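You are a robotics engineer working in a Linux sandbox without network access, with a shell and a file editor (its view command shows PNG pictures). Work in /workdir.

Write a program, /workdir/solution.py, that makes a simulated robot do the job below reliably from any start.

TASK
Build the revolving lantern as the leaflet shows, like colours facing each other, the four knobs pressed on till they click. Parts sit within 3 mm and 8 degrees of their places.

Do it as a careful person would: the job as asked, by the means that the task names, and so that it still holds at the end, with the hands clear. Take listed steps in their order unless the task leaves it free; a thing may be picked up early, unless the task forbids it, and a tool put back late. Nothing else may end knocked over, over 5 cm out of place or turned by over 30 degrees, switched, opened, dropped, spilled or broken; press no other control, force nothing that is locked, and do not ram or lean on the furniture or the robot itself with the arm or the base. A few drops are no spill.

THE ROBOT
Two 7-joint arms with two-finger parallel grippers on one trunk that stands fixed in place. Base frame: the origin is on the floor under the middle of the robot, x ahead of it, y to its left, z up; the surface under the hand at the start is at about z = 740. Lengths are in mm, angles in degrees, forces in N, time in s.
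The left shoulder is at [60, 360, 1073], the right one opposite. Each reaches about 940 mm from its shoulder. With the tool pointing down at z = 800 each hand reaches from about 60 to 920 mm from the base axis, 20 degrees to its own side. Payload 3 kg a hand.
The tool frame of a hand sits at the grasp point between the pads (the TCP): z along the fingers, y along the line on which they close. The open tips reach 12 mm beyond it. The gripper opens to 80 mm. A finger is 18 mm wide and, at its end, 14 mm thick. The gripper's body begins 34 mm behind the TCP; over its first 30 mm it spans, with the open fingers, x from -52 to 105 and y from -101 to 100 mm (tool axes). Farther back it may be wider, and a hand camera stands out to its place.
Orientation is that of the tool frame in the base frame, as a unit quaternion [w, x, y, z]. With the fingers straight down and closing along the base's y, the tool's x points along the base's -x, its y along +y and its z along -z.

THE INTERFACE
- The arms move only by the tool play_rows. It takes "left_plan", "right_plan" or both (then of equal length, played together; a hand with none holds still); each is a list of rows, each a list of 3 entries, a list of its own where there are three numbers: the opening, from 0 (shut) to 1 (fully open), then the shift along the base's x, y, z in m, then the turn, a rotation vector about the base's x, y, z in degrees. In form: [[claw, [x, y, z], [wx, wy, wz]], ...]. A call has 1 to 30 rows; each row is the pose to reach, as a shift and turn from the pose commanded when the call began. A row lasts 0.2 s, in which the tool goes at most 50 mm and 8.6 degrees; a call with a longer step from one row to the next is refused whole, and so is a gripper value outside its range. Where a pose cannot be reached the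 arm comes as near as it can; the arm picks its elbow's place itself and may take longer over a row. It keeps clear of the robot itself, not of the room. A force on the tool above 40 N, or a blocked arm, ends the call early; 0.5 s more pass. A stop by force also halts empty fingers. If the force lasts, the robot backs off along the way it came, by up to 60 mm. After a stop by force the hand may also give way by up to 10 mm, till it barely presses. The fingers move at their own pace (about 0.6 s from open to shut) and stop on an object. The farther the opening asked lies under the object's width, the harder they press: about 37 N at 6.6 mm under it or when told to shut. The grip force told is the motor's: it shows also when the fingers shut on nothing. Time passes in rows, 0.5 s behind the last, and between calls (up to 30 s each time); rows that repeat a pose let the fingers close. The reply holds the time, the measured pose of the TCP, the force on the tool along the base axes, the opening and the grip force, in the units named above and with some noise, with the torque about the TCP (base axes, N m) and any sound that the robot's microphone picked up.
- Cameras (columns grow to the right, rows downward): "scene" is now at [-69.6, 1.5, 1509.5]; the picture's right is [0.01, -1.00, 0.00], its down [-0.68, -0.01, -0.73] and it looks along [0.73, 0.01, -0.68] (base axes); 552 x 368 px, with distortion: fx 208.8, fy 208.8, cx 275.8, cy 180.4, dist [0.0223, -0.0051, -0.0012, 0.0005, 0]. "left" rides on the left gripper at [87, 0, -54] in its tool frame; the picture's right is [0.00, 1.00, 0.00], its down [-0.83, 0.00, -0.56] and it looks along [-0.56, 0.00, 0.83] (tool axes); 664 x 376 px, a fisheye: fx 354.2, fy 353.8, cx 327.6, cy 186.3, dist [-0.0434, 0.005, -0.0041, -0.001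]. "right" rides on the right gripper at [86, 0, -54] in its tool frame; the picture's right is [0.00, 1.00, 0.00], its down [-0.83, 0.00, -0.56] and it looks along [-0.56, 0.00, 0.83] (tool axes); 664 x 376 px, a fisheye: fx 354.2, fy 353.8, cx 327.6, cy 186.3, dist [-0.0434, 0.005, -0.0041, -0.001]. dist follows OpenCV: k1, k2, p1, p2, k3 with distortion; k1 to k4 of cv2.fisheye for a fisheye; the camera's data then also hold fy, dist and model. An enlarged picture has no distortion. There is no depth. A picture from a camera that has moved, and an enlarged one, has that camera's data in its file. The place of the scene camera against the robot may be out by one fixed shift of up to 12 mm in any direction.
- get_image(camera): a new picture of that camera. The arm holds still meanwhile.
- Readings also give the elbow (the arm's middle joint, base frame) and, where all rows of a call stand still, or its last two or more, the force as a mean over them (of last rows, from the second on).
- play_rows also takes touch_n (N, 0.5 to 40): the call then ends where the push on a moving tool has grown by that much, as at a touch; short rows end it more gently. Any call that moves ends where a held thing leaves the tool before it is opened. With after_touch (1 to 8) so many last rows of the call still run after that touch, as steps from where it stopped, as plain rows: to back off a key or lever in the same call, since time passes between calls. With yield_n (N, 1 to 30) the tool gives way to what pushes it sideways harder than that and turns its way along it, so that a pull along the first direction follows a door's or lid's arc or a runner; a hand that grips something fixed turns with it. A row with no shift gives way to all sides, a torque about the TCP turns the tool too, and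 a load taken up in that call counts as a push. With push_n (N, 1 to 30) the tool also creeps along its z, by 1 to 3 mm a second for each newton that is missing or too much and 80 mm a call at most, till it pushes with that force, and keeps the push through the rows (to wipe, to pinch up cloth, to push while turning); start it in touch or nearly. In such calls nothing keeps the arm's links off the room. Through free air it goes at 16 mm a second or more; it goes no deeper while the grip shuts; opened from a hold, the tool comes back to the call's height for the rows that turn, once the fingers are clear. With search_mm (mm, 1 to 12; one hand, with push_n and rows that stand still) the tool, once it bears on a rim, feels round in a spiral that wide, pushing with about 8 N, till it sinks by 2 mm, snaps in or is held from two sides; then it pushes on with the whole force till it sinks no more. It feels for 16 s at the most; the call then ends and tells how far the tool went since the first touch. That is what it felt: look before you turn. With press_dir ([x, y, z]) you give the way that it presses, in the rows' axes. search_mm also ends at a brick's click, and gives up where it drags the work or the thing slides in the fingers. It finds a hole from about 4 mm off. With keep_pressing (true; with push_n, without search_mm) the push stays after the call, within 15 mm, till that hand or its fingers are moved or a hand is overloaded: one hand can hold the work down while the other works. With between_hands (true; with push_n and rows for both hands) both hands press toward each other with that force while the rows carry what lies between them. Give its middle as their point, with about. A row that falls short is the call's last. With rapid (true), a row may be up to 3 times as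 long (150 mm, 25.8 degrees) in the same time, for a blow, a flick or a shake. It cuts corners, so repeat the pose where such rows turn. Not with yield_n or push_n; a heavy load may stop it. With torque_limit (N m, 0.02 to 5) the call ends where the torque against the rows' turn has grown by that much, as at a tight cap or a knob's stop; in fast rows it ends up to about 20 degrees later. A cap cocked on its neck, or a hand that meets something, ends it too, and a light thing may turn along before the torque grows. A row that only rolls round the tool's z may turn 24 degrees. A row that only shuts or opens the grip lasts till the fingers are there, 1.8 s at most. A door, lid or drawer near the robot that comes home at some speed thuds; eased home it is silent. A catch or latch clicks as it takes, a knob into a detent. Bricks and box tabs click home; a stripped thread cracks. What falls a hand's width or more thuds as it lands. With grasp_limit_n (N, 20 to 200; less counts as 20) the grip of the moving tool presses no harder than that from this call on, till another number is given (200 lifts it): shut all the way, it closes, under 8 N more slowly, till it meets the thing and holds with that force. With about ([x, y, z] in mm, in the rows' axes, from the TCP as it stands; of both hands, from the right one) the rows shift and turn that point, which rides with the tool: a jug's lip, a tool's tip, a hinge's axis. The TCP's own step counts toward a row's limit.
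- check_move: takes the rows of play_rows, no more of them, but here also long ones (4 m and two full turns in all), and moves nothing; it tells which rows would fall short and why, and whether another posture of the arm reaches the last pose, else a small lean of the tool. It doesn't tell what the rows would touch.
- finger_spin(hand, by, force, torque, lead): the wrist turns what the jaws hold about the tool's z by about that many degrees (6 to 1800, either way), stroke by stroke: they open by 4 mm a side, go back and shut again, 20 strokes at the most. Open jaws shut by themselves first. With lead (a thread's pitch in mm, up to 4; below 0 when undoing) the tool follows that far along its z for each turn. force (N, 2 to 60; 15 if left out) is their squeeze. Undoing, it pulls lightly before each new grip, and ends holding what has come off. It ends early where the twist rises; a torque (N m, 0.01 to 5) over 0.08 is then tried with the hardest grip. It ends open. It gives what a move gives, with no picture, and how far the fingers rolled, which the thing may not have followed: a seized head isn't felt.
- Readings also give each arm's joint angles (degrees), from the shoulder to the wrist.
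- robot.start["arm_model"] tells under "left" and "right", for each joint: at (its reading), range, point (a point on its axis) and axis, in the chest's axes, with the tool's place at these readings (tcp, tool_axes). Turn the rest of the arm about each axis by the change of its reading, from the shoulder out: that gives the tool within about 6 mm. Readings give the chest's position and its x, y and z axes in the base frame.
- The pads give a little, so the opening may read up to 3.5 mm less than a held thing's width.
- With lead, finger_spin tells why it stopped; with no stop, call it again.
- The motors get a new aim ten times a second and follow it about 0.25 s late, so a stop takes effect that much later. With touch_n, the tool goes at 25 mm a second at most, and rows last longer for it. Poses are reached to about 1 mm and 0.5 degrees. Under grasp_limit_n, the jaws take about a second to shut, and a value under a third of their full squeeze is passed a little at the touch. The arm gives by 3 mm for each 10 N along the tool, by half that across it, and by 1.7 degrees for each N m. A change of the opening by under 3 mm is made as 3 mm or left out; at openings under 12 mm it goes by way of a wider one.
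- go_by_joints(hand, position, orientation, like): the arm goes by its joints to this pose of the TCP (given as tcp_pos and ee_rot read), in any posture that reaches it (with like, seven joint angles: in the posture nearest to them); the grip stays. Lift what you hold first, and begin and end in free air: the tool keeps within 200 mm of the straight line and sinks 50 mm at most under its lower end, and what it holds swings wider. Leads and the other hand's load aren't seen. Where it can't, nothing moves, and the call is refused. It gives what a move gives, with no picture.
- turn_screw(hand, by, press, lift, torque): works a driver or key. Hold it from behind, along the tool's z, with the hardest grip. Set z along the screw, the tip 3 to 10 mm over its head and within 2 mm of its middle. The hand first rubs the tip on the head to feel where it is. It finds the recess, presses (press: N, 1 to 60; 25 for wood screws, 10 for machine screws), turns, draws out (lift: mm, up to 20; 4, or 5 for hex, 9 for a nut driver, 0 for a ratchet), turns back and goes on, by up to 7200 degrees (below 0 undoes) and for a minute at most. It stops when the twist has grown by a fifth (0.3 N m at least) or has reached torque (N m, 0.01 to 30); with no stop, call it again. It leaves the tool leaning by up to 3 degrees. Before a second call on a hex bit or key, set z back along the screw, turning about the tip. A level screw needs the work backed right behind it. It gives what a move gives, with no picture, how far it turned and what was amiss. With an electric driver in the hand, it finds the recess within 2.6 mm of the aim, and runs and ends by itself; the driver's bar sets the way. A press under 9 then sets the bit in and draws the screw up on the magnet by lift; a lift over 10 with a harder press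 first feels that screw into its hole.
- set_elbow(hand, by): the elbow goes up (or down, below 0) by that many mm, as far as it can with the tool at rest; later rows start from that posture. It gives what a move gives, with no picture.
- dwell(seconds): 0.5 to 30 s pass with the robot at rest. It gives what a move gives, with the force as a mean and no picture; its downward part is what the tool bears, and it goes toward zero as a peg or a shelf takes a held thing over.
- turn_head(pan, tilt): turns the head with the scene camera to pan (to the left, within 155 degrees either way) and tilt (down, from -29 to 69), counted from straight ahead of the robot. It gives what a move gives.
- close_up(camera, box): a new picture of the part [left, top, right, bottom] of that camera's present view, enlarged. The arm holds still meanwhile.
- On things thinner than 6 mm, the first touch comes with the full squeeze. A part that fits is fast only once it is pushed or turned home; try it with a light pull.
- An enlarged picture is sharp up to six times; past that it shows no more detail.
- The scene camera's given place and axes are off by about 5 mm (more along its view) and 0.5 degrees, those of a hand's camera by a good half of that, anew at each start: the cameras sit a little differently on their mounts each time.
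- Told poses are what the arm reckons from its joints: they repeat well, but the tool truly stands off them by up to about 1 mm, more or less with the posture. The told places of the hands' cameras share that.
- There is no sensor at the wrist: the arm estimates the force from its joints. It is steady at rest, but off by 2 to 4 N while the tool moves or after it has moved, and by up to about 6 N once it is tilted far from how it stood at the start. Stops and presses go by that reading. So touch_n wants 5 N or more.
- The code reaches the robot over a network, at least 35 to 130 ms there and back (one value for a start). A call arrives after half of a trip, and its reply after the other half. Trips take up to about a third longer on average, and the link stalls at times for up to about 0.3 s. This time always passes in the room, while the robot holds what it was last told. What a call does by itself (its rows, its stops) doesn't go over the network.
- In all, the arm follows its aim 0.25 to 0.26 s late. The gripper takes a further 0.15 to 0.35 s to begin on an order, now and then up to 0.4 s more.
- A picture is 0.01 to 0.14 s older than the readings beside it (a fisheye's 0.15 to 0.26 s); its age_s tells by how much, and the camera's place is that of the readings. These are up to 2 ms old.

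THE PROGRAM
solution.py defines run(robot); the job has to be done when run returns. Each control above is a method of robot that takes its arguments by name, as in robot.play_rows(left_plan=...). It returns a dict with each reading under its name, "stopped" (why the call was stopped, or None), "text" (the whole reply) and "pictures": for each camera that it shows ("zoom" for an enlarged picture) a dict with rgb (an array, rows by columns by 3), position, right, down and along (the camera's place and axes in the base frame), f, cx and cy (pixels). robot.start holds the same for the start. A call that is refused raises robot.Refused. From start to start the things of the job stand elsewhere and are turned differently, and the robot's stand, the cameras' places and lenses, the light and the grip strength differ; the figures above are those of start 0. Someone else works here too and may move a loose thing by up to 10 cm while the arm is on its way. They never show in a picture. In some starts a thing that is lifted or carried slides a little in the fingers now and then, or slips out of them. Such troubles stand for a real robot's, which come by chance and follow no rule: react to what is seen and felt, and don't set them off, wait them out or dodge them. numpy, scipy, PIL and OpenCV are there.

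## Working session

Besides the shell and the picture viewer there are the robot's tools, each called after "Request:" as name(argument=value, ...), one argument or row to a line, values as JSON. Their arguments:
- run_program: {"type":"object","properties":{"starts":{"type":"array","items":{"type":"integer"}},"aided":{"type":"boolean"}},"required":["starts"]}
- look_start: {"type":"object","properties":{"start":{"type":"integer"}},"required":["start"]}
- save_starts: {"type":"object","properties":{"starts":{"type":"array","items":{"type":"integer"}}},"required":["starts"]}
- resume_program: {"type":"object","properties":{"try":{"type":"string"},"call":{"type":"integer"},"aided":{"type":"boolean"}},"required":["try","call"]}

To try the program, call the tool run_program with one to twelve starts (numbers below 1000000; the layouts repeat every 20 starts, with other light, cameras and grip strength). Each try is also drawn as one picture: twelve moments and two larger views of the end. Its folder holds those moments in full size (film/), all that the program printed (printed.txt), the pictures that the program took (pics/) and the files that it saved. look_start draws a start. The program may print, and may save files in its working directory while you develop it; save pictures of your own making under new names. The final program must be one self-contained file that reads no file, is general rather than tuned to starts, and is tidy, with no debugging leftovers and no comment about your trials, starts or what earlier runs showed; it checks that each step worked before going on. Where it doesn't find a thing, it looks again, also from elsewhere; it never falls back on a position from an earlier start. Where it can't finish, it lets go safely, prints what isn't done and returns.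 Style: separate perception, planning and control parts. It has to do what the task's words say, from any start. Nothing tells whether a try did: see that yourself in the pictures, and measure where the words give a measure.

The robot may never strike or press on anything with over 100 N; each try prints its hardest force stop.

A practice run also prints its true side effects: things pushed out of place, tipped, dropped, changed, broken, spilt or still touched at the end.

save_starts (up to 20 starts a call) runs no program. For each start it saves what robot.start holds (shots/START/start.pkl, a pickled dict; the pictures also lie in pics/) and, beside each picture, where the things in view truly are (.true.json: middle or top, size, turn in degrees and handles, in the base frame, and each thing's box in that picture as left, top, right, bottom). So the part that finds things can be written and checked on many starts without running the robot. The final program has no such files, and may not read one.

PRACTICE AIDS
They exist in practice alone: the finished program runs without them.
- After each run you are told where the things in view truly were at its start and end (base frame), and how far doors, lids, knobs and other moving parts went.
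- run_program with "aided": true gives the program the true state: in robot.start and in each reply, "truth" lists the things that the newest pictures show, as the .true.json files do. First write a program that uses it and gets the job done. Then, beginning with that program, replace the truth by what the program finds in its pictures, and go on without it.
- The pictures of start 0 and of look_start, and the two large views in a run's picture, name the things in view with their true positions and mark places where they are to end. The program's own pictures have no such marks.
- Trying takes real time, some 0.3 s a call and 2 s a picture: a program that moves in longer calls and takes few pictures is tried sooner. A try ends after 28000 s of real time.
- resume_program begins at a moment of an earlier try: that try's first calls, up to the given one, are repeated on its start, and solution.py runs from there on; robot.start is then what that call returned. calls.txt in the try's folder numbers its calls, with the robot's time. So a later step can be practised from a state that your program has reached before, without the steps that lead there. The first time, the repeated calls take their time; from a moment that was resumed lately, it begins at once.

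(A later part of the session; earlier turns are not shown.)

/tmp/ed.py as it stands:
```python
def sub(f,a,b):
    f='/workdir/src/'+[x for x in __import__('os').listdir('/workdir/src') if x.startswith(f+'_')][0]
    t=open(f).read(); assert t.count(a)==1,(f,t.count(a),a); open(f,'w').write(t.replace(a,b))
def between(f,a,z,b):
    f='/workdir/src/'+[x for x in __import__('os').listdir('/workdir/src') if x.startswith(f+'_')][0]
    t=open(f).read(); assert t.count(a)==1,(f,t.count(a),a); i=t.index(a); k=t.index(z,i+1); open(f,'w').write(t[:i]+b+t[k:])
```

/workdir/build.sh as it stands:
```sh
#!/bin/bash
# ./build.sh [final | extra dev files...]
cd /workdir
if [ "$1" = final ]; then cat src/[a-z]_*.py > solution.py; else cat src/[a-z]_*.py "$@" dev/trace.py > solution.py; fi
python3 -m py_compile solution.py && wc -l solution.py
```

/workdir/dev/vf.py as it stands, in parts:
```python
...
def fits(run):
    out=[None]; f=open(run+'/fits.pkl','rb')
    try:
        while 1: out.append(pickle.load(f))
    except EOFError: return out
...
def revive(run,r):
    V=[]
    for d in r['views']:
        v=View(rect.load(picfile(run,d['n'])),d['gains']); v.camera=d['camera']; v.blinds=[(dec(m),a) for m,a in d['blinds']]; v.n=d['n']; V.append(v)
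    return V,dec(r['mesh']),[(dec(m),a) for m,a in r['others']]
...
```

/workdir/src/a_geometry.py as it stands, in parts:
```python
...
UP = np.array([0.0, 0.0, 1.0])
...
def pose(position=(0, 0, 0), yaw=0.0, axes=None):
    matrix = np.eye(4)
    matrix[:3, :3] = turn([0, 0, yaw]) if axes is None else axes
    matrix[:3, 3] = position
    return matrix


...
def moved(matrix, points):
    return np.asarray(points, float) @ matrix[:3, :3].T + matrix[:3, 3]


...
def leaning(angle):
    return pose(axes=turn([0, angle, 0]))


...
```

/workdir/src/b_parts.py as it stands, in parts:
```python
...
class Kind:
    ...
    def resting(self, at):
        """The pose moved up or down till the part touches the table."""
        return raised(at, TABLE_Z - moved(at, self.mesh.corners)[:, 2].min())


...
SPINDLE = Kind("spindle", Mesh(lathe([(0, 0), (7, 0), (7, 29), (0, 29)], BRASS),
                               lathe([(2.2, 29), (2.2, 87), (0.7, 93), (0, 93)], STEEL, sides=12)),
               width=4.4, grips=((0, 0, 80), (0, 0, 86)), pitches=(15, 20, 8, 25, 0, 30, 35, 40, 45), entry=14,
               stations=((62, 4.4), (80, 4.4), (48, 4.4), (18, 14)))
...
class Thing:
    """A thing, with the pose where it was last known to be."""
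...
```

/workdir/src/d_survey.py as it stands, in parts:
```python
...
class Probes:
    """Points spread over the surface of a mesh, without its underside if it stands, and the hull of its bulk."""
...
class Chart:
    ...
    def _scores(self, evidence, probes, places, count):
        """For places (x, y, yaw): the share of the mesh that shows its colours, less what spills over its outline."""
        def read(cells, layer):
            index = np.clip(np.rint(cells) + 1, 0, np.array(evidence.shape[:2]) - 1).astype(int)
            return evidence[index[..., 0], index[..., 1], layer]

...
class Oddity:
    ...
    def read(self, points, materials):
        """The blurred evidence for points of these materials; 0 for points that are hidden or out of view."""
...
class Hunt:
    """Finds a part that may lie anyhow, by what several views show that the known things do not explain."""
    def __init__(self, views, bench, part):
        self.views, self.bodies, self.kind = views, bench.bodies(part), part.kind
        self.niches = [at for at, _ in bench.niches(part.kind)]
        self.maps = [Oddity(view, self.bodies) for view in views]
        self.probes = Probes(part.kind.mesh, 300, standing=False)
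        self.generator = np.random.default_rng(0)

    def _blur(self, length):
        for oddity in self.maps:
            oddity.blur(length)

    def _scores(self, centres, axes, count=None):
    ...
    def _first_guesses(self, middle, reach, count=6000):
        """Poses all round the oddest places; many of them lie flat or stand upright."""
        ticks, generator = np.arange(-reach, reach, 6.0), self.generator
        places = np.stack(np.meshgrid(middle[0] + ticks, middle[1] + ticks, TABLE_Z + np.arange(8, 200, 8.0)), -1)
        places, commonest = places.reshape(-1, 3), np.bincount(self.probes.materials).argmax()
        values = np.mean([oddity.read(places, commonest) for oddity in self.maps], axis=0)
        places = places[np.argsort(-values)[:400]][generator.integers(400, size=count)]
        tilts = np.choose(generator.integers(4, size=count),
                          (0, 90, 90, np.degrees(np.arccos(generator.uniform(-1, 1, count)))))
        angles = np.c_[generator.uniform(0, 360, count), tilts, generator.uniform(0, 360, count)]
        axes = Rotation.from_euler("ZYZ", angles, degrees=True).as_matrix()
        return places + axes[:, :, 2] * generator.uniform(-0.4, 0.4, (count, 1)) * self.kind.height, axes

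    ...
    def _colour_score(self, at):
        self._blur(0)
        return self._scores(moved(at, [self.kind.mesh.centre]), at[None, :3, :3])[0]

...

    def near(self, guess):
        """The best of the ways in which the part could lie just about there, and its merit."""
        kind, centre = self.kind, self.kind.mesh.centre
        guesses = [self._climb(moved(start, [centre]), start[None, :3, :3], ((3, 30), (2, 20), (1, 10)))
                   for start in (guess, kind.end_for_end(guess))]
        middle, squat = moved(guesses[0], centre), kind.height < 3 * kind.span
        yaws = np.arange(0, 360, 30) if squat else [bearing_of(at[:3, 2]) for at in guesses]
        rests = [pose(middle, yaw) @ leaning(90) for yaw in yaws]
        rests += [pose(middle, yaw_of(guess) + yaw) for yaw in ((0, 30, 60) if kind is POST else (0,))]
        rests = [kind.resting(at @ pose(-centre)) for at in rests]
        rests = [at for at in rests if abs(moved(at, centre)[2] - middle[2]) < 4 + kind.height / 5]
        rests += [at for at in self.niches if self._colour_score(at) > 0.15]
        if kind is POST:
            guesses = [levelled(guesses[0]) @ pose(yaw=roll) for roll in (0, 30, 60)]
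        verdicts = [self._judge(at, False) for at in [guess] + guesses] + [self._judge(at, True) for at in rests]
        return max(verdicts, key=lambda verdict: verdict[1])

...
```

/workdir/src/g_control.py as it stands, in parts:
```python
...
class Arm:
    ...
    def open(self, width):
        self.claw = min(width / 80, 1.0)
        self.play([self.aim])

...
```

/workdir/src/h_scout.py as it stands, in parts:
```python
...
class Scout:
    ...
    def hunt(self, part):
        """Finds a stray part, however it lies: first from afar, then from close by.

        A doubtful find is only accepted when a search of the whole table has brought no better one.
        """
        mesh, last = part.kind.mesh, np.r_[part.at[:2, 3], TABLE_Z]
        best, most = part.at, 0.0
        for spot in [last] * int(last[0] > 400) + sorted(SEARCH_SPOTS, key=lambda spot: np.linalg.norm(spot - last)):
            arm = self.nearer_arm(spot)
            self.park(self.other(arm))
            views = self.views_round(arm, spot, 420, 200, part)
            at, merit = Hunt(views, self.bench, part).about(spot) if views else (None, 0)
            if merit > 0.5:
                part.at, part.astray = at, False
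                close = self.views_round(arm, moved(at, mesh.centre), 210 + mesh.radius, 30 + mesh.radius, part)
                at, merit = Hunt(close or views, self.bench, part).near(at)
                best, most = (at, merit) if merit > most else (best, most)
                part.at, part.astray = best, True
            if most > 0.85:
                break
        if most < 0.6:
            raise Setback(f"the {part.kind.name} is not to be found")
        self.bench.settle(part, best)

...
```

```bash
cd /workdir; sed 's/ *||.*//' runs/032_start12/log.txt | grep -E "^(hunt|add_part|look| *(set_aside|carry|drag|slide_base|put_down|insert))|SETBACK|HUNT" | cut -c1-140 | head -60
```

```text
look_round
hunt spindle[801.6 135.4 747.0|-55.7 t90.0]
 F1 HUNT spindle [8, 10, 12] merit 1.17 [802.1 135.4 747.1|145.4 t90.0] z (0.56 -0.83 0) mid (828.3 97.0 747.1)
 F2 HUNT spindle [15, 18, 21] merit 1.12 [801.9 135.4 747.6|123.8 t90.0] z (0.56 -0.83 0) mid (828.1 97.0 747.6)
add_part
 set_aside spindle[801.9 135.4 747.0|-55.6 t90.0]
   set_aside knob[584.0 -40.3 740.0|-15.0 t0.0]
    carry right knob[584.0 -40.3 740.0|-15.0 t0.0] pitch 0 g(0 0 18) o27 ease 0.99/1.00
     put_down right [540.0 -140.0 740.0|-15.0 t0.0]
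add_part
 set_aside spindle[801.9 135.4 747.0|-55.6 t90.0]
   set_aside knob[642.2 -90.7 740.0|-0.0 t0.0]
    carry right knob[642.2 -90.7 740.0|-0.0 t0.0] pitch 0 g(0 0 18) o27 ease 1.00/1.00
     put_down right [540.0 120.0 740.0|-15.0 t0.0]
add_part
 set_aside spindle[801.9 135.4 747.0|-55.6 t90.0]
   set_aside knob[583.5 -101.1 740.0|-15.0 t0.0]
    carry right knob[583.5 -101.1 740.0|-15.0 t0.0] pitch 0 g(0 0 18) o27 ease 1.00/1.00
     put_down right [540.0 -360.0 740.0|0.0 t0.0]
add_part
 set_aside spindle[801.9 135.4 747.0|-55.6 t90.0]
   slide_base [632.5 -5.8 740.0|-29.2 t0.0]
add_part
 set_aside spindle[801.9 135.4 747.0|-55.6 t90.0]
  drag left spindle[801.9 135.4 747.0|-55.6 t90.0] [817.1 118.1 772.9|154.4 t15.0] o0 shift (-33.9 49.5 0.0)
hunt spindle[767.3 185.0 747.0|-44.4 t90.0]
 F25 HUNT spindle [100, 102, 104] merit 0.92 [784.8 160.9 746.9|-48.9 t90.0] z (-0.57 0.82 0) mid (758.2 199.0 746.9)
 F26 HUNT spindle [107, 110, 113] merit 1.07 [784.8 161.4 747.5|-61.8 t90.0] z (-0.57 0.82 0) mid (758.1 199.4 747.5)
add_part
 set_aside spindle[784.8 161.4 747.0|125.0 t90.0]
  carry left spindle[784.8 161.4 747.0|125.0 t90.0] pitch -0 g(-7 -0 18) o36 ease 0.90/0.63
   put_down left [743.2 339.7 747.0|120.0 t90.0]
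hunt spindle[743.2 339.7 747.0|120.0 t90.0]
 F31 HUNT spindle [141, 143, 145] merit 0.57 [736.4 363.9 741.2|-48.4 t0.0] z (0.00 0.00 1.00) mid (736.4 363.9 787.7)
 F32 HUNT spindle [148, 150, 153] merit 0.60 [739.7 358.3 739.9|-48.1 t0.0] z (0 0 1.00) mid (739.7 358.3 786.4)
 F33 HUNT spindle [156, 158, 160] merit 1.06 [733.2 368.8 747.0|101.6 t90.0] z (0.51 -0.86 0) mid (756.9 328.8 747.0)
 F34 HUNT spindle [163, 166, 169] merit 1.24 [733.2 369.0 747.6|-54.4 t90.0] z (0.51 -0.86 0.00) mid (756.8 328.9 747.6)
add_part
 set_aside spindle[733.2 369.0 747.0|-59.6 t90.0]
  carry left spindle[733.2 369.0 747.0|-59.6 t90.0] pitch -0 g(-7 0 18) o26 ease 0.97/0.63
   put_down left [743.2 339.7 747.0|120.0 t90.0]
hunt spindle[743.2 339.7 747.0|120.0 t90.0]
 F39 HUNT spindle [192, 194, 196] merit 1.09 [739.5 335.2 746.8|-60.1 t90.0] z (-0.50 0.86 0) mid (716.1 375.4 746.8)
 F40 HUNT spindle [199, 202, 206] merit 1.18 [740.1 334.8 746.3|46.0 t90.0] z (-0.50 0.86 0.00) mid (716.6 375.0 746.3)
add_part
 set_aside spindle[740.1 334.8 747.0|120.3 t90.0]
  carry left spindle[740.1 334.8 747.0|120.3 t90.0] pitch -45 g(-10 0 62) o18 ease 0.94/0.99
   put_down left [740.0 340.0 740.0|30.0 t0.0]
hunt spindle[740.0 340.0 740.0|30.0 t0.0]
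 F45 HUNT spindle [229, 232, 234] merit 0.17 [687.2 36.3 799.2|51.2 t66.8] z (-0.23 0.89 0.39) mid (676.3 77.6 817.6)
 F46 HUNT spindle [237, 239, 241] merit 0.88 [742.6 341.0 741.0|-89.1 t0.0] z (0 0.00 1.00) mid (742.6 341.0 787.5)
 F47 HUNT spindle [244, 246, 248] merit 0.83 [742.0 341.3 741.9|-85.6 t0.0] z (0 0.00 1.00) mid (742.0 341.3 788.4)
 F48 HUNT spindle [251, 253, 255] merit 0.76 [742.4 340.7 740.7|-162.7 t0.0] z (0 0.00 1.00) mid (742.4 340.7 787.2)
 F49 HUNT spindle [258, 260, 262] merit 0.79 [742.0 341.4 741.5|-161.7 t0.0] z (0 0.00 1.00) mid (742.0 341.4 788.0)
 F50 HUNT spindle [265, 267, 269] merit 0.92 [742.9 341.4 741.1|19.7 t0.0] z (0 0.00 1.00) mid (742.9 341.4 787.6)
 F51 HUNT spindle [272, 274, 276] merit 0.83 [741.9 341.1 741.8|20.3 t0.0] z (0 0.00 1.00) mid (741.9 341.1 788.3)
 F52 HUNT spindle [279, 281, 283] merit 0.82 [742.7 341.3 741.4|163.4 t0.0] z (0 0.00 1.00) mid (742.7 341.3 787.9)
 F53 HUNT spindle [286, 288, 290] merit 0.77 [742.0 341.3 741.6|161.9 t0.0] z (0 0.00 1.00) mid (742.0 341.3 788.1)
 F54 HUNT spindle [293, 295, 297] merit 0.16 [671.8 -280.2 792.1|59.0 t51.1] z (-0.18 0.76 0.63) mid (663.6 -245.0 821.3)
 F55 HUNT spindle [299, 301, 303] merit 0.26 [675.4 -291.8 783.0|175.1 t77.0] z (0.16 0.96 0.22) mid (682.6 -247.1 793.4)
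```

```bash
cd /workdir; cat > /tmp/e5.py <<'E'
exec(open('/tmp/ed.py').read())
sub('d','''        self.probes = Probes(part.kind.mesh, 300, standing=False)
''','''        self.probes = Probes(part.kind.mesh, 300, standing=False)
        self.material = np.bincount(self.probes.materials).argmax()
''')
sub('d','''        places, commonest = places.reshape(-1, 3), np.bincount(self.probes.materials).argmax()
        values = np.mean([oddity.read(places, commonest) for oddity in self.maps], axis=0)''','''        places = places.reshape(-1, 3)
        values = np.mean([oddity.read(places, self.material) for oddity in self.maps], axis=0)''')
sub('d','''    def near(self, guess):''','''    def _swivels(self, guess):
        """The part laid flat round its bulkiest piece: the best direction out of each quarter of the compass."""
        bulk = self.probes.points[self.probes.materials == self.material].mean(0) * UP
        rests = np.array([self.kind.resting(pose(moved(guess, bulk), yaw) @ leaning(90) @ pose(-bulk))
                          for yaw in range(0, 360, 5)])
        self._blur(1.5)
        scores = self._scores(np.array([moved(at, self.kind.mesh.centre) for at in rests]), rests[:, :3, :3])
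        return [rests[18 * quarter + best] for quarter, best in enumerate(scores.reshape(4, 18).argmax(1))]

    def near(self, guess):''')
sub('d','''        rests += [at for at in self.niches if self._colour_score(at) > 0.15]
''','''        rests += [at for at in self.niches if self._colour_score(at) > 0.15]
        rests += self._swivels(guesses[0]) if kind is SPINDLE else []
''')
sub('h','''                best, most = (at, merit) if merit > most else (best, most)
                part.at, part.astray = best, True
            if most > 0.85:''','''                merit *= 1.0 if close else 0.7
                best, most = (at, merit) if merit > most else (best, most)
                part.at, part.astray = best, True
            if most > 0.72:''')
E
python3 /tmp/e5.py; ./build.sh; cat > dev/rh.py <<'E'
# rh.py RUN F.. : redo recorded hunts
exec(open('/workdir/dev/vf.py').read().split("if __name__")[0])
import time
def hunt_of(run,r):
    V,m,o=revive(run,r)
    class B:
        bodies=lambda s,p:o
        niches=lambda s,k:[]
    return Hunt(V,B(),Thing(globals()[r['mesh']]))
if __name__=='__main__':
    run=glob.glob('/workdir/runs/'+sys.argv[1]+'*')[0]; F=fits(run)
    for k in map(int,sys.argv[2:]):
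        r=F[k]; h=hunt_of(run,r); t=time.time(); at,merit=h.near(r['guess'])
        print(k,'was',r['at'][:3,3].round(),r['at'][:3,2].round(2),'now',at[:3,3].round(),at[:3,2].round(2),'%.2f %.0fs'%(merit,time.time()-t))
E
export OMP_NUM_THREADS=1; python3 dev/rh.py 032 25 26 31 32 39 46 47 48 & python3 dev/rh.py 031_start12 95 96 97 98; wait; sed -n '/^class Oddity/,/^class Hunt/p' src/d_survey.py
```

```text
2765 solution.py
95 was [817. 115. 746.] [-0.48  0.38  0.79] now [802. 136. 748.] [ 0.57 -0.82 -0.  ] 1.18 1s
96 was [817. 114. 746.] [-0.57  0.33  0.75] now [802. 135. 748.] [ 0.57 -0.82  0.  ] 1.27 1s
97 was [802. 135. 747.] [ 0.57 -0.82 -0.  ] now [802. 135. 748.] [ 0.57 -0.82  0.  ] 1.17 1s
98 was [802. 135. 748.] [ 0.56 -0.83 -0.  ] now [802. 135. 748.] [ 0.56 -0.83 -0.  ] 1.16 2s
25 was [785. 161. 747.] [-0.57  0.82 -0.  ] now [768. 185. 747.] [ 0.58 -0.82  0.  ] 1.09 1s
26 was [785. 161. 747.] [-0.57  0.82 -0.  ] now [768. 185. 748.] [ 0.57 -0.82  0.  ] 1.26 1s
31 was [736. 364. 741.] [0. 0. 1.] now [734. 369. 747.] [ 0.5  -0.87 -0.  ] 1.08 1s
32 was [740. 358. 740.] [-0. -0.  1.] now [734. 369. 747.] [ 0.5  -0.86  0.  ] 1.27 1s
39 was [740. 335. 747.] [-0.5   0.86 -0.  ] now [740. 335. 747.] [-0.5   0.86 -0.  ] 1.09 1s
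46 was [743. 341. 741.] [-0.  0.  1.] now [743. 341. 741.] [-0.  0.  1.] 0.88 1s
47 was [742. 341. 742.] [-0.  0.  1.] now [742. 341. 742.] [-0.  0.  1.] 0.83 1s
48 was [742. 341. 741.] [-0.  0.  1.] now [742. 341. 741.] [-0.  0.  1.] 0.76 1s
class Oddity:
    """For each material, how much better it explains each spot of a view than what is known to be there."""

    STEP = 2

    def __init__(self, view, bodies):
        self.view = view
        shape = view.size // self.STEP
        grid = np.stack(np.meshgrid(*[(np.arange(n) + 0.5) * self.STEP - 0.5 for n in shape]), -1)
        bodies = bodies + view.blinds
        sight = Sight(view, bodies)
        self.depth, material, _, owner = map(np.array, zip(*[sight.cast(row) for row in grid]))
        self.scale = view.focal / self.STEP / view.depth(view.on_level(view.size / 2, TABLE_Z))
        rgb = cv2.resize(view.rgb, tuple(shape), interpolation=cv2.INTER_AREA)
        masks, plain = material[..., None] == np.arange(len(MATERIAL_TONES)), material_likeness(rgb)
        samples = [rgb[mask] for mask in (masks & (plain > 0.3)).transpose(2, 0, 1)]
        as_seen = [np.median(tones(some), axis=0) if len(some) > 200 else tone
                   for some, tone in zip(samples, MATERIAL_TONES)]
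        likeness, familiar = np.split(material_likeness(rgb, np.r_[MATERIAL_TONES, as_seen]), 2, axis=-1)
        usual = (np.maximum(likeness, familiar) * self._widened(masks)).max(-1, keepdims=True)
        self.values = (1 - usual) * (1 + likeness) / 2 - np.maximum(usual - likeness, 0) / 2
        unsure = np.isin(owner, [k for k, (mesh, _) in enumerate(bodies) if mesh in PATTERNED])
        unsure |= np.isin(material, (STEEL, BLACK)) | ((owner < 0) & ~self._table_top(plain[..., GREEN] > 0.99))
        self.values[self._widened(unsure)] = 0

    @staticmethod
    def _table_top(green):
        """The convex region that the large green patches span."""
        region = np.zeros(green.shape, np.uint8)
        patches = cv2.morphologyEx(green.astype(np.uint8), cv2.MORPH_OPEN, np.ones((15, 15), np.uint8))
        if patches.any():
            cv2.fillConvexPoly(region, cv2.convexHull(cv2.findNonZero(patches)), 1)
        return region > 0

    def _widened(self, mask):
        size = 2 * int(3 * self.scale + 0.5) + 1
        return cv2.dilate(mask.astype(np.uint8), np.ones((size, size), np.uint8)) > 0

    def blur(self, length):
        self.blurred = cv2.GaussianBlur(self.values, (0, 0), max(length * self.scale, 0.5))

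    def read(self, points, materials):
        """The blurred evidence for points of these materials; 0 for points that are hidden or out of view."""
        cells = np.floor((self.view.project(points) + 0.5) / self.STEP).astype(int)
        inside = cells.clip(0, np.array(self.depth.shape[::-1]) - 1)
        column, row = inside[..., 0], inside[..., 1]
        seen = np.all(cells == inside, -1) & (self.view.depth(points) < self.depth[row, column] + 4)
        return self.blurred[row, column, materials] * seen


class Hunt:
```

```bash
cd /workdir && ls && wc -l src/*.py && cat build.sh
```

```text
__pycache__
build.sh
dev
lg
mont.py
pics
resume.sh
runs
sb
shots
show_truth.py
solution.py
src
start0
   170 src/a_geometry.py
   333 src/b_parts.py
   261 src/c_vision.py
   284 src/d_survey.py
   194 src/e_cameras.py
   652 src/f_planning.py
   182 src/g_control.py
   236 src/h_scout.py
   336 src/i_job.py
  2648 total
#!/bin/bash
# ./build.sh [final | extra dev files...]
cd /workdir
if [ "$1" = final ]; then cat src/[a-z]_*.py > solution.py; else cat src/[a-z]_*.py "$@" dev/trace.py > solution.py; fi
python3 -m py_compile solution.py && wc -l solution.py
```

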